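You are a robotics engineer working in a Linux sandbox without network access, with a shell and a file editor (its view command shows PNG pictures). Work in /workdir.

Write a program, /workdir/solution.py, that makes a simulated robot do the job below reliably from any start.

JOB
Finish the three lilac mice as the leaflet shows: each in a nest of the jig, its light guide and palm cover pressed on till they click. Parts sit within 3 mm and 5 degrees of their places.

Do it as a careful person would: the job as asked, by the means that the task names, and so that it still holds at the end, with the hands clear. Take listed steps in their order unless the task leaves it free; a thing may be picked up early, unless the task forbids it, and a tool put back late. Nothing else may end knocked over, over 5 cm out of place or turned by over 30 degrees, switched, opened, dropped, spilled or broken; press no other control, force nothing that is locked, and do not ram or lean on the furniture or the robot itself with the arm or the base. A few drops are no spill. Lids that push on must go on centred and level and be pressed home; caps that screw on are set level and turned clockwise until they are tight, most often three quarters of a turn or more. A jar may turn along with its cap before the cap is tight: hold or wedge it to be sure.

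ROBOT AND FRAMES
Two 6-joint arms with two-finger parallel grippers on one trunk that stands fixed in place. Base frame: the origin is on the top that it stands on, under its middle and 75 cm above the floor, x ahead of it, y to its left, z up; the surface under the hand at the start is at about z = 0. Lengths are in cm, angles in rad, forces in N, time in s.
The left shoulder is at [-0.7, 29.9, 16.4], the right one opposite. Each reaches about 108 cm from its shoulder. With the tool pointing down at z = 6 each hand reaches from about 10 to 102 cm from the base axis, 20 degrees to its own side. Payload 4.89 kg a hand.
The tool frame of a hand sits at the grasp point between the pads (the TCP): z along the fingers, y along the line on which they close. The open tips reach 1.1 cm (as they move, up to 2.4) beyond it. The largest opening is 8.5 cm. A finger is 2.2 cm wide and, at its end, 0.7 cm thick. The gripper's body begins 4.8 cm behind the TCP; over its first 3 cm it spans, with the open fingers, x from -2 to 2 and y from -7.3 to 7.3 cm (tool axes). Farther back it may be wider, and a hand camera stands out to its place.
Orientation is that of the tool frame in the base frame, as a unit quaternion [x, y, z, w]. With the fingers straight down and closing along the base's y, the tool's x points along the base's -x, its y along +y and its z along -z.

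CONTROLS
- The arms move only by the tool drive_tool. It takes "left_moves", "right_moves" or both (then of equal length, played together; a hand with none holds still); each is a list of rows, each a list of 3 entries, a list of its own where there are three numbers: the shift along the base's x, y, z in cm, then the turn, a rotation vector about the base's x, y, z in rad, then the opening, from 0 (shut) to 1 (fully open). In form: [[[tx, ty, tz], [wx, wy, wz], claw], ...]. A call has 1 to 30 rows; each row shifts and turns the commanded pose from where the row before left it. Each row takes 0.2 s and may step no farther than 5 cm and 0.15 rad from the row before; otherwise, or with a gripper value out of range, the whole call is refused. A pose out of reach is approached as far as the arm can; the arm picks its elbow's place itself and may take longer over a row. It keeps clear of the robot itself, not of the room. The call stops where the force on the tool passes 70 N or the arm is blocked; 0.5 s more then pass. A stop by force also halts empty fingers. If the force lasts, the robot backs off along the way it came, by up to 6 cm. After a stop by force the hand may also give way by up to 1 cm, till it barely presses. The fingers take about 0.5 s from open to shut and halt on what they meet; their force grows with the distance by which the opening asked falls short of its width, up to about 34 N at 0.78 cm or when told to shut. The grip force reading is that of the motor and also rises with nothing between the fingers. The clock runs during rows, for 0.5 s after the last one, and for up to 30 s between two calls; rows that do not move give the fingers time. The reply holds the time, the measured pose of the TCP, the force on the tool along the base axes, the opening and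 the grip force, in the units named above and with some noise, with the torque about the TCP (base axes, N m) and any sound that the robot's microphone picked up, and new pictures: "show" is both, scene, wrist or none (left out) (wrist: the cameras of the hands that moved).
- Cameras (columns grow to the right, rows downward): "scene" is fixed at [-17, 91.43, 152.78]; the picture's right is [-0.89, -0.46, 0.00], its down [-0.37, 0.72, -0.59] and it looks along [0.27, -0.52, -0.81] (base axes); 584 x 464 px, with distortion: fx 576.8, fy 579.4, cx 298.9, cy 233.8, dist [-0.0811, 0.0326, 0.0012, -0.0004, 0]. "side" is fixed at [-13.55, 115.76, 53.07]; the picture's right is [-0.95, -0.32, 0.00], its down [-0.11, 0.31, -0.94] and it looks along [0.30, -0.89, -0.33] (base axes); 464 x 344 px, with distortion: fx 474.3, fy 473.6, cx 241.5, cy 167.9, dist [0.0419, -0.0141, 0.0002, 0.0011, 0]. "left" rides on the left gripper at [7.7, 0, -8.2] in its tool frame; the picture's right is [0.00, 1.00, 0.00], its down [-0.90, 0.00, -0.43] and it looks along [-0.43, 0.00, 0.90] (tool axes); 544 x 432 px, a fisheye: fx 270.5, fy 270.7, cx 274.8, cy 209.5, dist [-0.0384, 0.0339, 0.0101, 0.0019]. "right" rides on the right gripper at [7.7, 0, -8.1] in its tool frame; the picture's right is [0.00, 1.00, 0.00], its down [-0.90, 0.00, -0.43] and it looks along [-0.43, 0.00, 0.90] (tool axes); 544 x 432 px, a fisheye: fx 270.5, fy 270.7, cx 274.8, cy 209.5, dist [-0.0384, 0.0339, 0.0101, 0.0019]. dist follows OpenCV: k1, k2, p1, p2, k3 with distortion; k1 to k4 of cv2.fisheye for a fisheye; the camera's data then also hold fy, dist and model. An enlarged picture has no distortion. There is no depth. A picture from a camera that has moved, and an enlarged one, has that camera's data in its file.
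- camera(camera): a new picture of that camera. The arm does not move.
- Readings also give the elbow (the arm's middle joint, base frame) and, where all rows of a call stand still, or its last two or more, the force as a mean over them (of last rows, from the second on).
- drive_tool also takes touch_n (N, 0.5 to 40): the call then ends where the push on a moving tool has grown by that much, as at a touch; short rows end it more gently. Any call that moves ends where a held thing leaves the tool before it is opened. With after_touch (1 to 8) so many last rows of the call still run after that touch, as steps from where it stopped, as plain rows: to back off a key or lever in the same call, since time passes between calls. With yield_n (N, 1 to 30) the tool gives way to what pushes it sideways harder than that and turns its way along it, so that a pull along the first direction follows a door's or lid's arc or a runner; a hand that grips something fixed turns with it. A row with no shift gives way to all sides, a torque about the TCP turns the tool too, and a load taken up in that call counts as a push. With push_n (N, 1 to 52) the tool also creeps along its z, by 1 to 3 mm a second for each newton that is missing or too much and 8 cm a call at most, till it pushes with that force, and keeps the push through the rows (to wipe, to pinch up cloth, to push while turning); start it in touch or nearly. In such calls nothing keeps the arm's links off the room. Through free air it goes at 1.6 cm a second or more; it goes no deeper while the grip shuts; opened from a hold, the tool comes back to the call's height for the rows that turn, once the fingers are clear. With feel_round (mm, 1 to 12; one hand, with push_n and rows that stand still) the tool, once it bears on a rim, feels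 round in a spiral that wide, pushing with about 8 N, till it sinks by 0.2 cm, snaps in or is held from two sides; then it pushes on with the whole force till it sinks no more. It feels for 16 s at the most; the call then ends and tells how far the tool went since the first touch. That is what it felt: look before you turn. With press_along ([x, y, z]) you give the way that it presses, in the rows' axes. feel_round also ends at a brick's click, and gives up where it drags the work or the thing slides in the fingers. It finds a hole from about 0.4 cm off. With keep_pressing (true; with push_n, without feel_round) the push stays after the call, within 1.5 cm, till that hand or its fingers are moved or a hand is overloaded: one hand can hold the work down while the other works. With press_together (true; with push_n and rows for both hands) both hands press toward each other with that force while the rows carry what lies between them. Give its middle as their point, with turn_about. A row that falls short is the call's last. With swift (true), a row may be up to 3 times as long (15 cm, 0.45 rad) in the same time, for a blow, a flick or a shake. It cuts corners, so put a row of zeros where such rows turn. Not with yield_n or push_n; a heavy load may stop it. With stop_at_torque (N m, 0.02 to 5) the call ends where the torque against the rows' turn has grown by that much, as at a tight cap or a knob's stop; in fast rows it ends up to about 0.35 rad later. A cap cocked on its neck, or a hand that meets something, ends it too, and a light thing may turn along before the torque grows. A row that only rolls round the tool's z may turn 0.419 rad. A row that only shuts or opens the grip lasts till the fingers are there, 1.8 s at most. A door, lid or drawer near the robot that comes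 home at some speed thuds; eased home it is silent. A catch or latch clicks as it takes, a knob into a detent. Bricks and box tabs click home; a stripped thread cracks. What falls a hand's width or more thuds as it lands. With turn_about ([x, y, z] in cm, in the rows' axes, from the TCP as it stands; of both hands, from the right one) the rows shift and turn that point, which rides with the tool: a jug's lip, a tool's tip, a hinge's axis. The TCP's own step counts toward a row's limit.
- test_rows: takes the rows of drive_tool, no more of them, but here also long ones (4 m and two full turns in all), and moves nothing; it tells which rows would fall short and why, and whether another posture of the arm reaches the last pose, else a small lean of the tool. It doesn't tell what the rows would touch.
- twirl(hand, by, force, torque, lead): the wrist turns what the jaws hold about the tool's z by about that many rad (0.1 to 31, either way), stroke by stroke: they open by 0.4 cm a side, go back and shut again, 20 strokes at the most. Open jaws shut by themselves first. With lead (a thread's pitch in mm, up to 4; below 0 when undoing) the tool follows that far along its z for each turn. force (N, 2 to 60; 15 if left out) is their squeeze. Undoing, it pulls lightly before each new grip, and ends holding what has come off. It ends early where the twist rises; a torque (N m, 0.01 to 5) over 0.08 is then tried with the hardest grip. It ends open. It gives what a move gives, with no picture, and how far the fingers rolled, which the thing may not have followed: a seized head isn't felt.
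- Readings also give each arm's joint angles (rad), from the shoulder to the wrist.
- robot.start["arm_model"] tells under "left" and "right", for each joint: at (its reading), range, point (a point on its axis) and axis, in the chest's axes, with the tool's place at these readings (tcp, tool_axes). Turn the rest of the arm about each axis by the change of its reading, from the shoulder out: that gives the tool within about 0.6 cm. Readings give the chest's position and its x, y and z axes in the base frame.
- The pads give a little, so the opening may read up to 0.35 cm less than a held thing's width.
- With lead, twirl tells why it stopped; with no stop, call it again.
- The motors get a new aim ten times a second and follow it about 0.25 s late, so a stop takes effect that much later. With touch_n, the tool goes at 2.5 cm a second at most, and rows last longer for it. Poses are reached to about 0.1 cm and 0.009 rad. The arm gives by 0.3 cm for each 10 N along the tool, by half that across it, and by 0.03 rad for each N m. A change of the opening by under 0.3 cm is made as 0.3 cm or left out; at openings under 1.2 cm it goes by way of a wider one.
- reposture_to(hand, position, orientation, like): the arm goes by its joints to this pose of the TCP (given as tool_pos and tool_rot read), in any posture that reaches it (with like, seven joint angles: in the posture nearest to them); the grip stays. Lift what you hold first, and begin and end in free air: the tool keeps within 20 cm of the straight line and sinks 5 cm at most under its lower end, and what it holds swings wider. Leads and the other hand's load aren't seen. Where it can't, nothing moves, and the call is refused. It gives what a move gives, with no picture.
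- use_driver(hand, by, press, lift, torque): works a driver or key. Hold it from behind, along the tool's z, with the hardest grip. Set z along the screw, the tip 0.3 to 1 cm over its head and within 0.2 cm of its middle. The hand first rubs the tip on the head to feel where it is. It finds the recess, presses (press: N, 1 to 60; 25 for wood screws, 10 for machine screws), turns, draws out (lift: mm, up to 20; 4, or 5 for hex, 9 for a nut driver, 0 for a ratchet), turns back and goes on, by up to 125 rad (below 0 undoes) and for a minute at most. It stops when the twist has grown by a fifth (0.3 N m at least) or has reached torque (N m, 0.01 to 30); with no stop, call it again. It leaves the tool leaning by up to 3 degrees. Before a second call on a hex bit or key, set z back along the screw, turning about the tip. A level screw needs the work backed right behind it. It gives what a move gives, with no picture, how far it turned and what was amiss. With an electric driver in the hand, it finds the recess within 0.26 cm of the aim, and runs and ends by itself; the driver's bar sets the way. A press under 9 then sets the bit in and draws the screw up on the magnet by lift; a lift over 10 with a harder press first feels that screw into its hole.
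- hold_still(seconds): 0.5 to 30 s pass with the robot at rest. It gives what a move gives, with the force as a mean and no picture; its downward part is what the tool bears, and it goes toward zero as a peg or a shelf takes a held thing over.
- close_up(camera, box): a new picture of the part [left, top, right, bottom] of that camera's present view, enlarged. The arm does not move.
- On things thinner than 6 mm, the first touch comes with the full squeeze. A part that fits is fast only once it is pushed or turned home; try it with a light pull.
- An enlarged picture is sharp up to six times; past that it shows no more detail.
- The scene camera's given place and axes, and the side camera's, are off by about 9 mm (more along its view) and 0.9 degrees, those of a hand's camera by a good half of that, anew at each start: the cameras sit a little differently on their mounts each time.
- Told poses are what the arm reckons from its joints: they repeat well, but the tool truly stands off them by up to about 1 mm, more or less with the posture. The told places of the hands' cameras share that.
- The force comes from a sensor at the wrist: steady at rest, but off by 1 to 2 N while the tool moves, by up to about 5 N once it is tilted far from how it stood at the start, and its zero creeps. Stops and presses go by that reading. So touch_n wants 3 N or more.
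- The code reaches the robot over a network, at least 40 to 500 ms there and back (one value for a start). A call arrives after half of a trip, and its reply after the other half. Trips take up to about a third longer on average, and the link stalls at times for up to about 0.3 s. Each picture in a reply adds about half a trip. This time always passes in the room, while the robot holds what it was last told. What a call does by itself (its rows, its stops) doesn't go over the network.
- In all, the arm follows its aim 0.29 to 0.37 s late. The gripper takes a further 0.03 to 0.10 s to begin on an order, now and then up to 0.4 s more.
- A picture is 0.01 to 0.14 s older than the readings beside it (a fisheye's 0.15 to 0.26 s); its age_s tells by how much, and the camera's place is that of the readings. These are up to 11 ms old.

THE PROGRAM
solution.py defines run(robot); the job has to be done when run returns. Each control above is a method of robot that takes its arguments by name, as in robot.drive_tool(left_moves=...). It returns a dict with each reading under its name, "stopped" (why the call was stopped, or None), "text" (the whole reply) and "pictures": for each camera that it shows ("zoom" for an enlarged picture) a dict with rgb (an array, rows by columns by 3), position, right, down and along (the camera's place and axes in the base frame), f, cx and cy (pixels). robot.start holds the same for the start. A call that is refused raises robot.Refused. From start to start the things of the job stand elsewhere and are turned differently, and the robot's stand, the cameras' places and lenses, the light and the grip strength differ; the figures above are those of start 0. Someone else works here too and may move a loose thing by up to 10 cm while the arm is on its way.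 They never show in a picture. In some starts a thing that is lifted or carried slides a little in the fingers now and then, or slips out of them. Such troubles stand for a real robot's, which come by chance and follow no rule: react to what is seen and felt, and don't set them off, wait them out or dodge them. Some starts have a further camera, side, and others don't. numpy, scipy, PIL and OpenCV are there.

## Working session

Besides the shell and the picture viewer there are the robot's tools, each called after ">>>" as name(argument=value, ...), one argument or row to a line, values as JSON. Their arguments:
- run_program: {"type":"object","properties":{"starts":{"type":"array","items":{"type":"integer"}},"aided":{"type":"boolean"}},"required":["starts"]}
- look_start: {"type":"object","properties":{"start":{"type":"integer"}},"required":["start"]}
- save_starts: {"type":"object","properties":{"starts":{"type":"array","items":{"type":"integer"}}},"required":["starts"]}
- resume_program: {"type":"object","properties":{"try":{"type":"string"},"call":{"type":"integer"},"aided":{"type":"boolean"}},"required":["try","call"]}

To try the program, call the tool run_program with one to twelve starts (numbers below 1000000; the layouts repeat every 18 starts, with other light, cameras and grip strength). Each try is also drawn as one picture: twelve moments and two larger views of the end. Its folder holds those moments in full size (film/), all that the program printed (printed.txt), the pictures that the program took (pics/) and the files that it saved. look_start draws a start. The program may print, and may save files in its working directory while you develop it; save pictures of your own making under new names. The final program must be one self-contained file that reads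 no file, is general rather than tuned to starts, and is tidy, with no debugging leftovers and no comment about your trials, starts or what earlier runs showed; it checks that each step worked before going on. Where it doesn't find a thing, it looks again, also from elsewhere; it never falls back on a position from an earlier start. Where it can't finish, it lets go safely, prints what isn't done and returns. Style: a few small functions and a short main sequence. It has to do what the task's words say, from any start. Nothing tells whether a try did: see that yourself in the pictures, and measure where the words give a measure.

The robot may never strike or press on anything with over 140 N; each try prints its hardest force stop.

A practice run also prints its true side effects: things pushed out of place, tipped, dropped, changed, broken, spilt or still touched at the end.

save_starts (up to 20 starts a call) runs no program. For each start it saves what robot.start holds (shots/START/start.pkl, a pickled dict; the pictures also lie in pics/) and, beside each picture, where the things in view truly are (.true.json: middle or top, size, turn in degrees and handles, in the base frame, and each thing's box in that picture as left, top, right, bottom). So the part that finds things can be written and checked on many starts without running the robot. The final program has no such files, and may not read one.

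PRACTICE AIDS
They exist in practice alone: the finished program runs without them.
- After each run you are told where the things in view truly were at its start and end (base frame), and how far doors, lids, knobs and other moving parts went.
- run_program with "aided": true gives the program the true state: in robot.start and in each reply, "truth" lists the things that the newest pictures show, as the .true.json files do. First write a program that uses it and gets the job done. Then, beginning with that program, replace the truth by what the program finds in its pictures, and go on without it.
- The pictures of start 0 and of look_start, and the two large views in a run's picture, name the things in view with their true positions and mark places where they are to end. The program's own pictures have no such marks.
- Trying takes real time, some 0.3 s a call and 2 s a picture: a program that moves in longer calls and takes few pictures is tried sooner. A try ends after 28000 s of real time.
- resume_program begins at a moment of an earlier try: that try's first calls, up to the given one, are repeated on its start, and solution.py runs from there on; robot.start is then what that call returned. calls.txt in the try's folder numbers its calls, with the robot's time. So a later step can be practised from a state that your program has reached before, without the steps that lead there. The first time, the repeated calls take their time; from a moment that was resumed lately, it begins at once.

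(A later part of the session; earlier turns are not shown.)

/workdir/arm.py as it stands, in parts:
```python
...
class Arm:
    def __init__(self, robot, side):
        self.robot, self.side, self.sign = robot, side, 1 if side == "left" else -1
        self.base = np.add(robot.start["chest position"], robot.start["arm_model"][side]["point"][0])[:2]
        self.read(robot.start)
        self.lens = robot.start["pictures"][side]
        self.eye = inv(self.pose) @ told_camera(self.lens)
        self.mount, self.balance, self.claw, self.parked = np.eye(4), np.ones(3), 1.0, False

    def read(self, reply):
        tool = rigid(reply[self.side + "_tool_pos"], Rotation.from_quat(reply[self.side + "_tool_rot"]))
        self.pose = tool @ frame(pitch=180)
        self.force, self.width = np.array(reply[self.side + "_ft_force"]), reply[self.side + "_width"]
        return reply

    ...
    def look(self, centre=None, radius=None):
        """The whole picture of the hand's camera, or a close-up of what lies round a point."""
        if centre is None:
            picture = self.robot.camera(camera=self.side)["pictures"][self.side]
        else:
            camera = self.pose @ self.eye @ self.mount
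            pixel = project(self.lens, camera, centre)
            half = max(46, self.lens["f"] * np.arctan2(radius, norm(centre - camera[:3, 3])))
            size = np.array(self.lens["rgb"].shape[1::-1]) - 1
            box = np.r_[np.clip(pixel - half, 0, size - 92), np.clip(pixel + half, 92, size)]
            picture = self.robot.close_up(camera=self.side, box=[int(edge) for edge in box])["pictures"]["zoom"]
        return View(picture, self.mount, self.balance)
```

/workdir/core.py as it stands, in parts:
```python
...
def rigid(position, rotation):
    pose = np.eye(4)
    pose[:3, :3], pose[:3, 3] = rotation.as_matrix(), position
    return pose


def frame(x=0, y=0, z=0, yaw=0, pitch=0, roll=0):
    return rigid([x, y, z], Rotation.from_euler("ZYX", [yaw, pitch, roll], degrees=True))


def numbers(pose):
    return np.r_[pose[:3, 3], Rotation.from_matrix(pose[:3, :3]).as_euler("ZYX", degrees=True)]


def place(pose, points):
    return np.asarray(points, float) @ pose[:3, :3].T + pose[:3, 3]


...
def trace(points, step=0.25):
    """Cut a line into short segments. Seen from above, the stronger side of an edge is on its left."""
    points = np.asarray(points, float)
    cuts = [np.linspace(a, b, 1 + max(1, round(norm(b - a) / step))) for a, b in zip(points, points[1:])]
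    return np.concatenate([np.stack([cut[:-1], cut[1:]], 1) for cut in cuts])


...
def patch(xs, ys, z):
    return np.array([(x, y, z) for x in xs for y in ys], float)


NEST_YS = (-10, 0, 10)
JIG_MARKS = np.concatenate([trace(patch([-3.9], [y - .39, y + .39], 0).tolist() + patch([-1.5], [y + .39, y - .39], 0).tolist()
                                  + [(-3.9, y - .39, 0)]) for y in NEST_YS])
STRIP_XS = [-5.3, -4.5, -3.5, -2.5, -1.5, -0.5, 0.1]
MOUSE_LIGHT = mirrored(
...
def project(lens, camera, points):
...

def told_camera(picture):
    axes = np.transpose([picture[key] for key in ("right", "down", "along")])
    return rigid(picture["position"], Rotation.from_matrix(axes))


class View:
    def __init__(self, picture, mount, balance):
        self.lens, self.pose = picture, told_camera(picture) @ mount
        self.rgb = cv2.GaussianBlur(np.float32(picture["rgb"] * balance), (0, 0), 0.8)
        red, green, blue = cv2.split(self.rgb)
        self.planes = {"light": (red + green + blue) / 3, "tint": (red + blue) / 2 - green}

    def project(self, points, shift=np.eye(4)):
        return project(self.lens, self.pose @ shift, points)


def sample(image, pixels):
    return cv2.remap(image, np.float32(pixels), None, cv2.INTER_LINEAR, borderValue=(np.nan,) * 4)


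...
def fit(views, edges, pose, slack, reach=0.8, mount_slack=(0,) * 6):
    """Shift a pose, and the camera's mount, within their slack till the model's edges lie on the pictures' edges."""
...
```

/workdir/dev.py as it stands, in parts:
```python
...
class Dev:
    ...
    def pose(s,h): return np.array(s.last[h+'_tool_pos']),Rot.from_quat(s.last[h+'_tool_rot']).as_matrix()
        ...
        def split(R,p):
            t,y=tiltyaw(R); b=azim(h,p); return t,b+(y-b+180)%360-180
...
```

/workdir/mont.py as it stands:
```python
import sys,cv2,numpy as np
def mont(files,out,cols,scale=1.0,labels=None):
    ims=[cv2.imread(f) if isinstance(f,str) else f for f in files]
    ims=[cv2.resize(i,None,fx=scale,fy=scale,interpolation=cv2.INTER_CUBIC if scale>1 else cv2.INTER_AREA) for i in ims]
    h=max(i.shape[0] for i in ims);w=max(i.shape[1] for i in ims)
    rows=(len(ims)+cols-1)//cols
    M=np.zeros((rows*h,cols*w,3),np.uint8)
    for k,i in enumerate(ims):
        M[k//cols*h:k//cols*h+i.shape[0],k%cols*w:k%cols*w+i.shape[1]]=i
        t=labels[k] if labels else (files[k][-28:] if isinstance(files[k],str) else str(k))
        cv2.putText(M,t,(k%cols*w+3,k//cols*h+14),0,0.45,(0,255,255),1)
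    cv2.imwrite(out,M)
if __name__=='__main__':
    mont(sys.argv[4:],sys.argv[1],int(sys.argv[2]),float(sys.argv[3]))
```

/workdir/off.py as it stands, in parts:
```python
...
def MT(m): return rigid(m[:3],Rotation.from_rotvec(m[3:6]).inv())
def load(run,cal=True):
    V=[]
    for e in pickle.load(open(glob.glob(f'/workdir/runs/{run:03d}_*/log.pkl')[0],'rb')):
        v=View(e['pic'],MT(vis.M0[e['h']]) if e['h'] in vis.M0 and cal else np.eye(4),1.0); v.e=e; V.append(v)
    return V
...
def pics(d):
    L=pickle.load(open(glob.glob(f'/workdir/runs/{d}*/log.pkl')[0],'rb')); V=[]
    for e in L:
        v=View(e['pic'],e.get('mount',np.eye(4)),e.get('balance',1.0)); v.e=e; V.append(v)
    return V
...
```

```bash
cd /workdir; python3 - <<'E'
s=open('core.py').read()
s=s.replace('''def told_camera(picture):
    axes = np.transpose([picture[key] for key in ("right", "down", "along")])
    return rigid(picture["position"], Rotation.from_matrix(axes))
''','''def camera_axes(picture):
    return Rotation.from_matrix(np.transpose([picture[key] for key in ("right", "down", "along")]))
''').replace('''    def __init__(self, picture, mount, balance):
        self.lens, self.pose = picture, told_camera(picture) @ mount
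''','''    def __init__(self, picture, pose, balance):
        self.lens, self.pose = picture, pose
''')
a=s.index('JIG_MARKS ='); b=s.index('STRIP_XS')
s=s[:a]+'''JIG_MARKS = np.concatenate([trace(np.array([(-4, -.39, 0), (-1.6, -.39, 0), (-1.6, .39, 0), (-4, .39, 0), (-4, -.39, 0)])[::-1]
                                  + (0, y, 0)) for y in NEST_YS])
'''+s[b:]
s+='''

CELL = 0.25
BENCH = np.stack(np.meshgrid(np.arange(-8, 72, CELL), np.arange(-72, 92, CELL), indexing="ij"), -1)


def colour_map(view, colour, z):
    """Which cells of the level plane at a height show a colour."""
    red, green, blue = cv2.split(sample(view.rgb, view.project(np.dstack([BENCH, np.full(BENCH.shape[:2], z)]))))
    light, tint = (red + green + blue) / 3, (red + blue) / 2 - green
    rosy = (tint > 0.08 * light + 4) & (red > green)
    return {"lilac": rosy & (blue > 1.04 * red),
            "pink": cv2.dilate(np.uint8(rosy & (blue < 1.1 * red)), np.ones((2, 2))) > 0,
            "black": (light < 80) & (green < 1.3 * red + 8),
            "grey": (light > 70) & (np.abs(tint) < 0.07 * light) & (red < 1.05 * blue) & (blue < 1.4 * red),
            "mark": light < 0.72 * cv2.morphologyEx(np.nan_to_num(light), cv2.MORPH_CLOSE, np.ones((7, 7)))}[colour]


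def search(view, patches, yaws):
    """Poses on the bench at which a pattern of coloured patches shows, the best first."""
    maps = [colour_map(view, colour, points[0, 2]) == shows for colour, shows, points in patches]
    cells, found = np.argwhere(maps[0]), []
    for yaw in yaws:
        offsets = [np.int32(np.round(place(frame(yaw=yaw), points)[:, :2] / CELL)) for _, _, points in patches]
        at, score = cells - offsets[0][0], np.ones(len(cells))
        for layer, offset in zip(maps, offsets):
            index = np.clip(at[:, None] + offset, 0, np.array(layer.shape) - 1)
            share = layer[index[..., 0], index[..., 1]].mean(1)
            at, score = at[share > 0.5], (score * share)[share > 0.5]
        found.append(np.c_[score, BENCH[0, 0] + at * CELL, np.full(len(at), yaw)])
    found, poses = np.concatenate(found), []
    while len(found) and len(poses) < 10:
        best = found[found[:, 0].argmax()]
        around = norm(found[:, 1:3] - best[1:3], axis=1) < 4
        ties = found[around & (found[:, 0] > 0.97 * best[0]) & (np.abs(found[:, 3] - best[3]) < 25)].mean(0)
        poses.append((best[0], frame(*ties[1:3], 0, ties[3])))
        found = found[~around]
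    return poses
'''
open('core.py','w').write(s)
s=open('arm.py').read()
s=s.replace('''        self.eye = inv(self.pose) @ told_camera(self.lens)
        self.mount, self.balance, self.claw, self.parked = np.eye(4), np.ones(3), 1.0, False
''','''        self.eye = inv(self.pose) @ rigid(self.pose[:3, 3], camera_axes(self.lens))
        self.mount = inv(self.pose @ self.eye) @ rigid(self.lens["position"], camera_axes(self.lens))
        self.balance, self.claw, self.parked = np.ones(3), 1.0, False
''').replace("return View(picture, self.mount, self.balance)","return View(picture, rigid(self.pose[:3, 3], camera_axes(picture)) @ self.mount, self.balance)")
open('arm.py','w').write(s)
s=open('off.py').read()
s=s.replace("View(e['pic'],MT(","View(e['pic'],told(e['pic'])@(MT(").replace("cal else np.eye(4),1.0)","cal else np.eye(4)),1.0)").replace("def load(","def told(p): return rigid(p['position'],camera_axes(p))\ndef load(").replace("View(e['pic'],e.get('mount',np.eye(4)),","View(e['pic'],e['pose'] if 'pose' in e else told(e['pic']),")
open('off.py','w').write(s)
E
cat > t.py <<'E'
from off import *
import json
PAT=dict(
jig=([("mark",True,patch([-2.8,-3.6,-2],NEST_YS,1)),("grey",True,patch([0,3,5],NEST_YS,1)),("grey",True,patch([-8.5,8.5],range(-14,15,4),1)),("grey",False,patch([-11,11],range(-14,15,4),1))],range(-20,21,2)),
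mouse=([("lilac",True,patch([-2,-.5,-1.2,-3,-4,-4.8],[-2.1,2.1],3)),("black",True,patch([1.2,2,3,4],[-1.8,0,1.8],2.6)),("lilac",False,patch([-4.5,-3.5,-2.5,-1.5,-.5],[-.5,.5],3.1)),("lilac",False,np.r_[patch([-5,-3,-1],[-4.2,4.2],2.3),patch([-7.3],[-2,0,2],2.3)])],range(0,360,8)),
guide=([("pink",True,patch([0],[0,-.8,.8,-1.6,1.6,-2.2,2.2],2.3)),("pink",False,np.r_[patch([-1.8,1.8],[-2,0,2],2.3),patch([0],[-4.2,4.2],2.3)]),("lilac",False,patch([-1,1],[-2,0,2],2.3))],range(-90,90,6)),
cover=([("lilac",True,patch([0,-1.6,-.8,.8,1.5],[0,-.6,.6],2.2)),("lilac",True,np.r_[patch([-1.8,-.8,.2],[-2.4,2.4],1.8)]),("lilac",False,np.r_[patch([-3.4],[-2,0,2],1.6),patch([-1.5,.5],[-4.1,4.1],1.6),patch([2.6],[-2.7,2.7],1.6),patch([3.4],[0],1.6)])],range(0,360,15)))
ED=dict(jig=(jig_edges,frame(z=1)),mouse=(mouse_edges,frame()),guide=(guide_edges,frame(z=1.6)),cover=(cover_edges,frame(z=1.6,pitch=-9)))
mice=pickle.load(open('mice.pkl','rb')); tray=pickle.load(open('tray.pkl','rb'))
def test(v,lay):
    C,G=tray[lay]; g=G[0] if lay!=15 else (18.8,-28.8,0)
    TR=dict(jig=[(g[0]+8.2,g[1]+23.8,0)],mouse=mice[lay],cover=C,guide=[(g[0]+8.2*k,g[1],0) for k in range(3)]); out=''
    for k,(p,y) in PAT.items():
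        t=time.time(); out+=' | '+k[0]
        for sc,T in search(v,p,y):
            n=numbers(T); tr=min(TR[k],key=lambda t:np.hypot(*(n[:2]-t[:2]))); d=np.hypot(*(n[:2]-tr[:2]))
            RS=[frame()]+([frame(y=.7),frame(y=-.7)] if k=='mouse' else [frame(yaw=a) for a in(40,-40)] if k=='cover' else [])
            f=max((fit([v],ED[k][0],T@ED[k][1]@r,[1,1,.3,10,1,1]) for r in RS),key=lambda f:f.match); m=numbers(f.pose)
            out+=f" {sc:.2f}/{f.match:.2f}"+(f"({(n[3]-tr[2]+180)%360-180:.0f},{(m[3]-tr[2]+180)%360-180:.0f})" if d<2.5 else f"F[{n[0]:.0f},{n[1]:.0f}]")
    print(lay,out)
for v in pics('018'):
    if v.e['tag']=='survey': t=time.time(); test(v,15); print(time.time()-t)
for s in[0,1,2,3,4,6,8,9,12,17,20,26,35,53,86,125,170]:
    S=pickle.load(open(f'shots/{s}/start.pkl','rb'))
    for h in('left','right'): p=S['pictures'][h]; test(View(p,told(p),1.0),s%18)
E
python3 t.py
```

```text
15  | j 0.94/0.74(0,-0) 0.28/0.45F[27,4] | m 0.64/0.56(-10,-1) 0.49/0.65(-16,-1) 0.42/0.24F[23,-41] 0.38/0.19F[31,-40] 0.27/0.16F[23,-36] 0.19/0.16F[33,-37] 0.16/0.14F[34,-40] | g 1.00/0.57(-0,0) 1.00/0.61(0,-0) 0.88/0.47F[51,16] 0.71/0.36F[51,2] 0.71/0.28F[52,6] 0.62/0.14F[51,13] 0.62/0.31F[49,-2] 0.60/0.26F[48,-19] 0.57/0.28F[32,16] 0.38/0.15F[28,18] | c 1.00/0.94(5,0) 1.00/0.98(8,-0) 1.00/0.99(1,0) 0.90/0.26F[18,26] 0.78/0.35F[30,20] 0.62/0.27F[14,24] 0.44/0.41F[14,29] 0.40/0.27F[49,-18]
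3.9119200706481934
15  | j 1.00/1.00(0,0) 0.33/0.65F[27,4] | m 1.00/0.63(-2,-0) 0.92/0.59(0,-0) 0.84/0.70(0,1) 0.42/0.22F[23,-40] 0.29/0.17F[31,-38] 0.23/0.18F[22,-34] | g 1.00/0.58(-2,-1) 1.00/0.61(2,-0) 0.71/0.25F[51,9] 0.71/0.11F[49,-6] 0.62/0.33F[49,-22] 0.60/0.46F[52,0] 0.60/0.24F[48,-17] 0.60/0.28F[48,-13] 0.57/0.36F[65,-24] 0.57/0.24F[37,39] | c 1.00/0.97(4,1) 1.00/0.98(6,0) 1.00/0.97(1,0) 0.90/0.17F[16,24] 0.60/0.56F[38,42] 0.56/0.31F[50,-20] 0.54/0.37F[30,18] 0.50/0.31F[48,-13] 0.44/0.43F[15,28] 0.43/0.29F[19,27]
4.129883289337158
15  | j 0.89/0.62(-1,0) 0.33/0.41F[27,4] | m 1.00/0.59(7,-0) 1.00/0.76(-1,0) 1.00/0.71(-2,-0) | g 1.00/0.32F[66,-29] 1.00/0.17F[70,-23] 0.88/0.46F[50,-9] 0.86/0.58F[51,6] 0.86/0.44F[49,-25] 0.86/0.36F[52,-6] 0.71/0.25F[49,-18] 0.71/0.32F[50,10] 0.64/0.26F[66,-26] 0.57/0.25(-5,-3) | c 0.80/0.25F[33,22] 0.72/0.41F[50,-22] 0.50/0.15F[42,42] 0.50/0.33F[19,28] 0.45/0.27F[38,42] 0.40/0.30F[50,-18] 0.40/0.31F[29,20] 0.40/0.35F[33,17] 0.40/0.28F[50,-26] 0.36/0.28F[68,-27]
3.773164987564087
15  | j 1.00/1.00(0,0) 0.33/0.67F[27,4] | m 1.00/0.59(3,1) 1.00/0.79(-2,-0) 0.92/0.70(-3,-0) 0.42/0.29F[24,-39] 0.37/0.20F[32,-38] 0.33/0.36F[31,-32] 0.32/0.18F[23,-33] 0.14/0.13F[28,-36] | g 1.00/0.61(-1,0) 1.00/0.62(0,-1) 0.86/0.33F[50,11] 0.62/0.43F[51,9] 0.60/0.35F[65,-11] 0.60/0.26F[52,-1] 0.57/0.26F[50,-5] 0.57/0.21F[37,38] 0.57/0.25F[32,16] 0.48/0.49F[18,28] | c 1.00/0.94(-9,0) 0.90/0.91(6,-1) 0.90/0.98(-0,0) 0.80/0.27F[16,24] 0.54/0.55F[38,41] 0.50/0.30F[32,22] 0.50/0.37F[30,17] 0.40/0.22F[50,-4] 0.36/0.27F[16,29] 0.32/0.17F[42,42]
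4.244314908981323
0  | j 1.00/1.00(0,0) 0.31/0.67F[38,0] | m 1.00/0.81(-2,-1) 0.75/0.65(3,-0) 0.51/0.23F[41,-41] 0.48/0.25(-12,0) 0.30/0.20F[34,-34] 0.30/0.18F[41,-34] 0.28/0.27F[66,-12] 0.25/0.12F[33,-40] 0.24/0.12F[23,40] 0.20/0.21F[27,-36] | g 1.00/0.57(-3,-0) 1.00/0.61(2,0) 0.86/0.25F[62,-14] 0.73/0.62F[61,-31] 0.71/0.21F[60,-21] 0.71/0.29F[61,5] 0.71/0.58F[61,-26] 0.71/0.32F[63,-10] 0.57/0.21F[30,16] 0.57/0.51(0,0) | c 1.00/0.62(-1,-3) 0.90/0.86(6,-3) 0.90/0.95(4,-0) 0.67/0.17F[27,38] 0.54/0.24F[39,18] 0.50/0.21F[28,15] 0.45/0.18F[42,14] 0.44/0.23F[62,-23] 0.44/0.30F[63,-31] 0.43/0.28F[29,-38]
0  | j 0.94/0.88(0,0) 0.38/0.47F[36,-14] 0.28/0.62F[37,-0] | m 0.30/0.22F[64,-21] | g 1.00/0.83(0,0) 1.00/0.62(-0,-1) 1.00/0.95(0,-0) 0.60/0.19F[63,9] 0.42/0.25F[62,13] | c 1.00/0.80(5,-0) 1.00/0.98(6,-1) 1.00/0.97(1,-0) 0.80/0.28F[64,12] 0.50/0.31F[64,-4] 0.45/0.22F[63,-15] 0.40/0.25F[66,0] 0.36/0.23F[61,-18]
1  | j | m 1.00/0.80(-2,0) 0.27/0.13F[35,43] | g 1.00/0.50(-1,-2) 1.00/0.24F[56,-34] 1.00/0.54F[53,-18] 1.00/0.57F[53,-12] 1.00/0.35F[54,-26] 1.00/0.50F[69,-36] 1.00/0.53F[70,-31] 0.88/0.32F[70,-26] 0.86/0.26F[51,0] 0.86/0.29F[52,-3] | c 0.60/0.59F[39,41]
1  | j | m | g 1.00/0.82(1,2) 0.86/0.43F[69,-12] 0.86/0.32F[53,1] 0.83/0.19F[53,-17] 0.75/0.39F[72,4] 0.75/0.33F[53,-6] 0.75/0.23F[54,-25] 0.71/0.25F[55,-21] 0.71/0.33F[53,-4] 0.57/0.43F[70,-4] | c 0.49/0.35F[55,-24] 0.44/0.30(-22,-21) 0.36/0.23F[54,-20]
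2  | j | m 0.83/0.59(0,-1) 0.43/0.12F[33,-33] 0.17/0.15F[44,-28] | g 1.00/0.61(-4,-1) 1.00/0.78(0,0) 0.71/0.26F[62,-14] 0.71/0.33F[63,2] 0.71/0.49F[58,-31] 0.62/0.10F[58,-27] 0.60/0.18F[64,-10] 0.57/0.44F[37,-20] 0.57/0.44F[58,-22] 0.50/0.08F[64,-2] | c 0.90/0.93(-3,0) 0.90/0.99(6,0) 0.67/0.28F[53,52] 0.52/0.25F[60,-29] 0.50/0.18F[60,-24] 0.44/0.29F[62,-13] 0.36/0.25F[59,-33] 0.31/0.23F[32,-32] 0.28/0.09F[37,-30]
2  | j 0.58/0.55(-2,-0) | m 0.40/0.25F[63,-22] 0.32/0.17F[64,-18] | g 1.00/0.82(1,2) 1.00/0.75(-1,-1) 1.00/0.71(0,0) 0.60/0.19F[64,9] | c 1.00/0.98(10,0) 1.00/1.00(4,0) 1.00/0.99(7,0) 0.61/0.23F[60,-24] 0.61/0.27F[65,12] 0.55/0.28F[60,-20] 0.50/0.23F[62,-16] 0.45/0.37F[63,-5] 0.45/0.30F[64,-0]
3  | j 0.50/0.96(2,0) 0.17/0.32F[72,1] | m 0.76/0.67(9,0) 0.37/0.17F[36,-37] 0.30/0.18F[28,-38] 0.26/0.16F[34,-32] 0.19/0.15F[24,-37] 0.14/0.11F[32,-36] | g 1.00/0.71(-4,-4) 1.00/0.62(-2,-1) 0.86/0.31F[72,-10] 0.86/0.36F[52,22] 0.86/0.46F[71,16] 0.71/0.21F[67,4] 0.71/0.25F[69,10] 0.60/0.12F[51,-12] 0.60/0.32F[51,-5] 0.57/0.26F[51,27] | c 1.00/0.54(31,-1) 0.90/0.98(4,1) 0.90/0.99(-6,1) 0.73/0.23F[42,42] 0.50/0.23F[51,-5] 0.49/0.31F[51,-9] 0.44/0.40F[40,45] 0.34/0.15F[31,-34] 0.28/0.09F[40,-34]
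3  | j 0.58/0.54(-2,-0) 0.26/0.50F[31,-11] 0.14/0.35F[29,-22] | m | g 1.00/0.62F[51,4] 1.00/0.31F[52,-6] 1.00/0.67(1,1) 1.00/0.40(0,-0) 0.88/0.35F[52,-0] 0.86/0.25F[51,11] 0.71/0.25(5,11) | c 1.00/1.00(6,0) 1.00/0.97(-4,-0)
4  | j 0.75/1.00(0,0) | m 1.00/0.79(2,1) 0.42/0.20F[33,-29] 0.38/0.20F[41,-31] 0.29/0.17F[40,-26] 0.22/0.23F[36,-26] 0.16/0.12F[44,-28] | g 1.00/0.57(-2,-0) 1.00/0.58(-1,-0) 0.67/0.22F[35,48] 0.60/0.26F[62,-18] 0.57/0.46F[60,15] 0.50/0.32F[62,0] 0.48/0.17F[61,-12] 0.48/0.33F[62,10] | c 1.00/0.66(-1,-3) 1.00/0.85(12,-3) 0.87/0.19F[30,-30] 0.60/0.30F[62,-17] 0.50/0.27F[62,-2] 0.50/0.15F[34,50] 0.44/0.21F[62,-13] 0.40/0.49F[37,52] 0.40/0.31F[62,-21] 0.28/0.09F[45,-27]
4  | j 0.42/0.87(0,1) | m | g 1.00/0.88(-0,2) 1.00/0.89(0,-0) 0.67/0.25F[61,16] 0.38/0.17F[62,-17] 0.38/0.18F[60,20] | c 1.00/0.50(-0,-3) 1.00/0.87(3,1) 0.48/0.28F[62,-9] 0.45/0.38F[62,-15] 0.32/0.24F[63,7]
6  | j | m 1.00/0.85(-5,-0) 0.31/0.16F[30,-45] | g 1.00/0.64(-2,-1) 1.00/0.65(0,0) 1.00/0.44F[60,18] 0.88/0.32F[60,1] 0.88/0.33F[60,21] 0.86/0.25F[59,-14] 0.86/0.22F[59,-11] 0.86/0.21F[59,-7] 0.71/0.19F[60,7] 0.71/0.47F[65,15] | c 0.90/1.00(-11,-2) 0.90/0.97(4,-0) 0.83/0.35(20,23) 0.73/0.24F[47,17] 0.35/0.41F[46,20] 0.32/0.28F[58,-15] 0.28/0.16F[36,-39] 0.28/0.25F[58,-10]
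6  | j 0.88/0.68(0,0) 0.35/0.49F[36,-15] 0.25/0.36F[37,-1] | m | g 1.00/0.28F[61,11] 1.00/0.79(1,2) 1.00/0.90(0,-0) 1.00/0.94(0,0) 0.86/0.35F[60,6] 0.86/0.61F[60,-2] 0.86/0.22F[58,-11] 0.75/0.21F[58,-7] 0.62/0.29F[62,-9] 0.52/0.32F[62,-5] | c 1.00/1.00(-4,0) 1.00/0.99(5,-0) 0.67/0.39(20,-1) 0.59/0.35F[61,-5] 0.49/0.29F[60,-9] 0.36/0.24F[61,-0]
8  | j 0.73/0.73(0,0) 0.33/0.53F[34,36] | m 1.00/0.83(-1,0) | g 1.00/0.40F[55,33] 0.88/0.25F[55,19] 0.88/0.42F[54,37] 0.88/0.18F[54,11] 0.88/0.26F[72,-5] 0.71/0.58F[56,28] 0.67/0.28F[55,4] 0.62/0.47F[55,15] 0.57/0.53F[33,58] 0.57/0.18F[55,23] | c 0.58/0.15F[56,3] 0.53/0.33F[30,64] 0.50/0.35F[55,17] 0.40/0.45F[30,60] 0.36/0.21F[56,7]
8  | j 0.56/0.96(0,0) 0.26/0.31F[66,22] 0.19/0.36F[66,14] 0.16/0.18F[77,55] | m 0.39/0.16F[52,12] 0.37/0.16F[36,-8] 0.31/0.13F[54,7] 0.27/0.17F[38,-4] 0.25/0.16F[29,-10] 0.16/0.15F[28,-4] | g 1.00/0.76(-0,-0) 1.00/0.86(0,1) 0.71/0.28F[52,43] 0.67/0.36F[54,40] 0.60/0.19F[54,11] 0.57/0.42F[56,30] 0.52/0.24F[54,15] 0.50/0.29F[52,5] 0.38/0.19F[55,26] | c 1.00/1.00(1,2) 1.00/0.99(3,1) 0.59/0.22F[55,10] 0.55/0.23F[55,14] 0.36/0.26F[55,30]
9  | j | m 1.00/0.82(-1,0) 0.75/0.66(-11,-0) 0.51/0.20F[41,-36] 0.39/0.16F[74,3] 0.16/0.23F[45,-36] | g 1.00/0.60(-4,-1) 1.00/0.43F[55,17] 1.00/0.28F[72,-7] 0.86/0.19F[56,2] 0.86/0.25F[57,-19] 0.75/0.25F[58,-11] 0.75/0.18F[56,-2] 0.71/0.33F[60,10] 0.71/0.19F[56,12] 0.71/0.25F[71,-2] | c 1.00/0.56F[45,-41] 1.00/0.29F[38,-39] 1.00/0.28F[48,40] 0.73/0.24F[41,27] 0.40/0.38F[47,44] 0.32/0.20F[36,30]
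9  | j | m 0.42/0.16F[40,-46] 0.27/0.14F[58,-14] 0.16/0.07F[42,-41] 0.16/0.18F[44,-46] | g 1.00/0.89(2,2) 1.00/0.93(0,0) 0.83/0.67F[56,-2] 0.75/0.32F[56,-10] 0.75/0.35F[56,-14] 0.60/0.39F[54,-6] | c 1.00/0.98(4,1) 1.00/0.40(24,-18) 0.65/0.32F[57,-7] 0.49/0.19F[56,-11] 0.32/0.25F[57,-3]
12  | j 1.00/1.00(-1,-0) 0.33/0.67F[37,-0] | m 1.00/0.82(-2,-1) 1.00/0.71(-2,-0) 0.82/0.68(-2,-1) 0.22/0.16F[39,-41] 0.19/0.20F[32,-41] | g 1.00/0.64(2,0) 1.00/0.57(1,1) 1.00/0.71(0,1) 1.00/0.33F[61,-23] 1.00/0.33F[63,-17] 0.88/0.39F[61,-4] 0.88/0.39F[60,-29] 0.88/0.40F[61,-37] 0.75/0.36F[61,-33] 0.71/0.25F[62,-9] | c 1.00/0.98(9,1) 1.00/0.97(-13,-0) 0.90/0.97(-22,-1) 0.54/0.18F[32,22] 0.45/0.14F[42,15] 0.45/0.46F[38,38] 0.45/0.18F[44,9] 0.45/0.24F[42,36] 0.39/0.25F[64,-35] 0.36/0.25F[34,26]
12  | j 0.67/0.76(1,-0) 0.31/0.49F[36,-1] 0.22/0.36F[73,-25] | m 0.68/0.59(7,-1) 0.42/0.09F[39,-45] 0.31/0.14F[38,-41] 0.30/0.15F[61,-27] 0.18/0.16F[34,-44] 0.14/0.15F[42,-43] 0.14/0.14F[30,-43] | g 1.00/0.64(-2,-2) 1.00/0.57(0,1) 0.67/0.26F[60,-2] 0.62/0.31F[58,-28] 0.60/0.32F[60,-33] 0.60/0.21F[59,2] 0.57/0.24F[59,-36] 0.48/0.19F[45,8] 0.48/0.31F[62,-16] 0.38/0.22F[40,8] | c 1.00/0.87(7,1) 1.00/0.93(0,1) 1.00/0.91(-16,-0) 0.67/0.29F[44,10] 0.56/0.38F[62,-30] 0.53/0.35F[40,10] 0.50/0.39F[61,-34] 0.44/0.30F[60,-16] 0.44/0.30F[62,-12] 0.40/0.32F[60,-1]
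17  | j 1.00/1.00(-0,-0) 0.33/0.67F[32,4] 0.14/0.31F[76,-21] 0.11/0.27F[76,-10] | m 0.69/0.66(-12,0) 0.42/0.17F[26,-36] 0.39/0.22F[73,-11] 0.38/0.17F[34,-38] 0.31/0.22F[74,-21] 0.19/0.13F[36,-32] 0.16/0.08F[38,-36] | g 1.00/0.62(-2,-1) 1.00/0.64(2,1) 1.00/0.36F[71,-20] 0.86/0.38F[52,-14] 0.86/0.44F[51,1] 0.86/0.46F[49,5] 0.86/0.25F[53,-9] 0.86/0.42F[72,-15] 0.83/0.18F[54,-30] 0.75/0.25F[51,-22] | c 1.00/0.95(2,-1) 1.00/0.95(6,-0) 1.00/0.95(8,-1) 0.90/0.24F[36,43] 0.72/0.31F[17,23] 0.64/0.29F[40,43] 0.37/0.25F[54,-27] 0.36/0.23F[15,28] 0.36/0.40F[37,48] 0.32/0.22F[52,-10]
17  | j 0.31/0.54(2,1) | m 0.53/0.30F[54,-18] 0.50/0.21F[57,-21] 0.46/0.16F[26,-36] 0.42/0.30F[35,-37] 0.41/0.13F[57,-25] 0.35/0.26F[35,-41] 0.23/0.23F[56,-14] 0.23/0.25F[53,-22] 0.19/0.13F[25,-42] 0.16/0.12F[30,-37] | g 1.00/0.32F[54,-2] 1.00/0.33F[54,-16] 1.00/0.67(-2,-1) 1.00/0.72(1,1) 1.00/0.81(1,1) 0.88/0.33F[54,2] 0.86/0.29F[53,-7] 0.86/0.21F[53,11] 0.75/0.42F[54,-25] 0.75/0.44F[54,-21] | c 1.00/1.00(7,0) 1.00/1.00(9,0) 1.00/1.00(3,-1) 0.54/0.42F[55,-15] 0.53/0.42F[56,-20] 0.48/0.29F[54,2] 0.40/0.35F[53,-2] 0.32/0.47F[57,-23]
2  | j | m 0.92/0.60F[50,45] 0.23/0.20F[32,-35] 0.13/0.15F[45,-29] | g 1.00/0.57(-4,-1) 1.00/0.64F[59,-31] 0.88/0.31F[60,-16] 0.88/0.40F[60,-22] 0.86/0.44F[62,-12] 0.86/0.43F[63,4] 0.86/0.46F[63,-1] 0.64/0.28F[58,-27] 0.57/0.64F[50,50] 0.57/0.35F[68,-6] | c 1.00/0.80(8,-5) 1.00/0.46F[31,-32] 1.00/0.77(-18,-6) 0.54/0.48F[53,49] 0.36/0.23F[60,-28] 0.30/0.08F[36,-30]
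2  | j | m | g 1.00/0.42F[58,-18] 1.00/0.33F[61,6] 1.00/0.64(3,4) 1.00/0.62(2,1) 0.88/0.35F[71,6] 0.86/0.33F[59,-9] 0.86/0.24F[60,-5] 0.71/0.36F[57,-26] 0.71/0.36F[58,-22] 0.57/0.36F[62,-1] | c 1.00/0.75(8,6) 0.36/0.30F[58,-19]
8  | j 0.69/0.85(0,0) 0.25/0.64F[32,34] | m 0.67/0.48(3,-0) | g 1.00/0.24F[69,-6] 1.00/0.53F[70,-3] 0.64/0.12F[71,1] 0.57/0.36F[53,32] 0.50/0.29F[52,36] | c 0.36/0.19F[54,2]
8  | j 0.69/0.99(0,0) 0.33/0.40F[57,16] 0.26/0.26F[65,23] 0.21/0.67F[32,36] 0.20/0.47F[65,17] | m 0.39/0.22F[33,-2] 0.37/0.17F[36,-8] | g 1.00/1.00(1,0) 1.00/0.74(0,0) 0.88/0.36F[71,12] 0.71/0.31F[52,47] 0.67/0.24F[53,42] 0.62/0.28F[72,37] 0.60/0.21F[54,8] 0.57/0.33F[52,15] | c 1.00/0.77(4,2) 1.00/1.00(4,1) 0.64/0.28F[54,9] 0.55/0.30F[53,16] 0.53/0.30F[54,32] 0.48/0.28F[53,28] 0.44/0.26F[54,45]
17  | j | m 0.76/0.59(-8,-0) 0.11/0.23F[32,-38] | g 1.00/0.28F[50,-13] 1.00/0.57(-4,-5) 1.00/0.62(-3,-2) 1.00/0.31F[48,4] 1.00/0.39F[53,-32] 0.88/0.40F[52,-28] 0.86/0.25F[49,-0] 0.86/0.38F[62,-23] 0.86/0.31F[62,-18] 0.83/0.25F[63,-14] | c 1.00/0.53(10,4) 0.90/0.97(-2,-1) 0.75/0.21F[36,42] 0.66/0.27F[40,42] 0.32/0.29F[37,47] 0.32/0.23F[63,-17] 0.27/0.07F[37,-36]
17  | j | m 0.13/0.16F[38,-41] | g 1.00/0.78(2,2) 1.00/0.92(0,-0) 0.88/0.64F[53,-14] 0.88/0.43F[54,-25] 0.75/0.32F[54,-19] 0.71/0.28F[55,-12] 0.52/0.22F[57,-21] 0.37/0.15F[56,-18] | c 1.00/0.62(14,2) 1.00/0.99(4,-1) 0.44/0.17F[55,-18]
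17  | j 1.00/1.00(0,-0) 0.33/0.67F[32,5] | m 0.67/0.55(-20,1) 0.47/0.18F[34,-38] 0.44/0.27F[74,-14] 0.42/0.15F[27,-35] 0.19/0.12F[37,-32] 0.13/0.11F[38,-36] 0.11/0.11F[33,-33] 0.11/0.15F[24,-40] | g 1.00/0.61(-2,-1) 1.00/0.64(1,0) 0.88/0.31F[50,5] 0.86/0.25F[53,-14] 0.86/0.38F[53,-8] 0.75/0.28F[53,-28] 0.75/0.26F[52,1] 0.73/0.19F[56,-31] 0.71/0.32F[53,-20] 0.60/0.57F[39,48] | c 1.00/0.95(2,-2) 1.00/0.97(8,1) 1.00/0.97(6,-0) 0.90/0.23F[35,45] 0.80/0.12F[16,24] 0.69/0.48F[39,44] 0.40/0.22F[20,25] 0.40/0.33F[37,49] 0.39/0.17F[54,-22] 0.36/0.22F[14,29]
17  | j 0.33/0.62(-1,-0) 0.31/0.37F[32,-11] | m 0.65/0.23F[28,-40] 0.51/0.21F[54,-20] 0.46/0.24F[36,-36] 0.45/0.20F[55,-25] 0.39/0.18F[60,-23] 0.35/0.23F[36,-41] 0.31/0.20F[56,-16] 0.27/0.11F[27,-34] 0.21/0.14F[31,-36] | g 1.00/0.78(1,2) 1.00/0.78(-1,-1) 1.00/0.96(0,0) 0.75/0.21F[52,11] 0.75/0.39F[55,-22] 0.71/0.35F[56,-26] 0.62/0.39F[54,-18] 0.60/0.25F[55,-4] 0.48/0.36F[54,0] 0.48/0.24F[54,-8] | c 1.00/1.00(8,-0) 1.00/0.99(3,-1) 0.64/0.23F[26,-39] 0.54/0.38F[56,-16] 0.54/0.28F[57,-21] 0.40/0.36F[58,-25] 0.40/0.30F[54,-4] 0.40/0.23F[54,0]
14  | j | m 1.00/0.78(-0,-0) 0.42/0.18F[36,-34] 0.39/0.20F[34,-30] 0.35/0.15F[73,1] 0.26/0.22F[33,-40] 0.23/0.20F[41,-30] 0.16/0.12F[40,-37] | g 1.00/0.49(-3,-2) 1.00/0.58(-2,-1) 0.71/0.36F[68,-5] 0.71/0.36F[70,-1] 0.71/0.38F[72,4] 0.62/0.31F[57,17] 0.57/0.38F[70,-19] 0.48/0.12F[57,13] 0.38/0.31F[46,18] 0.38/0.53F[44,23] | c 1.00/0.69(-3,-5) 1.00/0.78(8,-6) 0.53/0.33F[42,17] 0.40/0.27F[69,-4] 0.36/0.28F[55,-10] 0.36/0.39F[54,-17] 0.32/0.26F[43,21] 0.25/0.10F[32,-33] 0.25/0.19F[40,-33]
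14  | j 0.94/0.91(0,-1) 0.39/0.29F[33,-11] 0.33/0.59F[33,6] | m 0.42/0.14F[36,-40] 0.25/0.23F[38,-36] | g 1.00/0.79(1,0) 1.00/0.68(0,-1) 1.00/0.24F[60,22] 0.86/0.35F[60,12] 0.75/0.21F[58,-4] 0.71/0.39F[55,-14] 0.71/0.25F[57,3] 0.71/0.32F[59,8] 0.71/0.62F[56,-8] 0.50/0.33F[60,26] | c 1.00/1.00(2,-1) 1.00/1.00(4,-1) 0.78/0.23F[43,17] 0.40/0.29F[56,-10] 0.32/0.23F[56,-6]
17  | j 0.33/0.17F[58,-22] 0.28/0.23F[55,-11] 0.19/0.33F[63,-23] | m 0.20/0.18F[72,-18] 0.17/0.16F[26,-36] 0.13/0.14F[24,-40] | g 1.00/0.60(-2,-1) 1.00/0.55(0,-0) 0.86/0.31(-4,-13) 0.86/0.25F[70,-8] 0.71/0.25F[69,-13] 0.62/0.36F[50,2] 0.60/0.28F[69,-18] 0.57/0.26F[48,8] 0.48/0.17F[53,-21] 0.48/0.24F[54,-27] | c 1.00/0.66(2,7) 1.00/0.98(4,0) 1.00/0.97(8,-0) 0.83/0.22F[38,44] 0.53/0.25F[53,-22] 0.48/0.23F[54,-29] 0.44/0.38F[71,-12] 0.36/0.30F[69,-17] 0.36/0.25F[52,-11] 0.28/0.10F[31,-32]
17  | j | m 0.42/0.14F[34,-40] 0.18/0.15F[38,-40] | g 1.00/0.64(1,0) 0.86/0.31F[72,-3] 0.60/0.29F[53,-17] 0.57/0.25F[72,4] 0.57/0.19(7,6) 0.50/0.29F[52,-6] 0.38/0.71F[52,-13] 0.33/0.26F[54,-22] | c 1.00/0.98(8,-1) 1.00/1.00(4,-1) 0.61/0.23F[54,-22] 0.52/0.26F[54,-17] 0.36/0.28F[52,-13] 0.32/0.19F[52,-3]
8  | j | m | g 1.00/0.31F[53,18] 1.00/0.40F[52,8] 1.00/0.29F[54,1] 1.00/0.54F[65,-4] 1.00/0.29F[68,4] 0.86/0.38F[52,36] 0.86/0.49F[53,31] 0.75/0.31F[53,5] 0.71/0.31F[68,0] 0.71/0.42F[53,22] | c
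8  | j 0.88/0.99(0,0) 0.33/0.65F[32,34] | m 0.47/0.20F[28,-5] 0.43/0.19F[28,-10] 0.37/0.14F[36,-6] | g 1.00/0.31F[54,8] 1.00/0.29F[54,16] 1.00/0.10F[54,12] 1.00/0.35F[53,42] 1.00/0.58(-0,-0) 1.00/0.73(-1,-0) 0.88/0.36F[71,39] 0.88/0.14F[72,17] 0.88/0.28F[69,34] 0.86/0.33F[54,24] | c 1.00/1.00(4,0) 1.00/1.00(3,0) 0.36/0.12F[27,-8]
```

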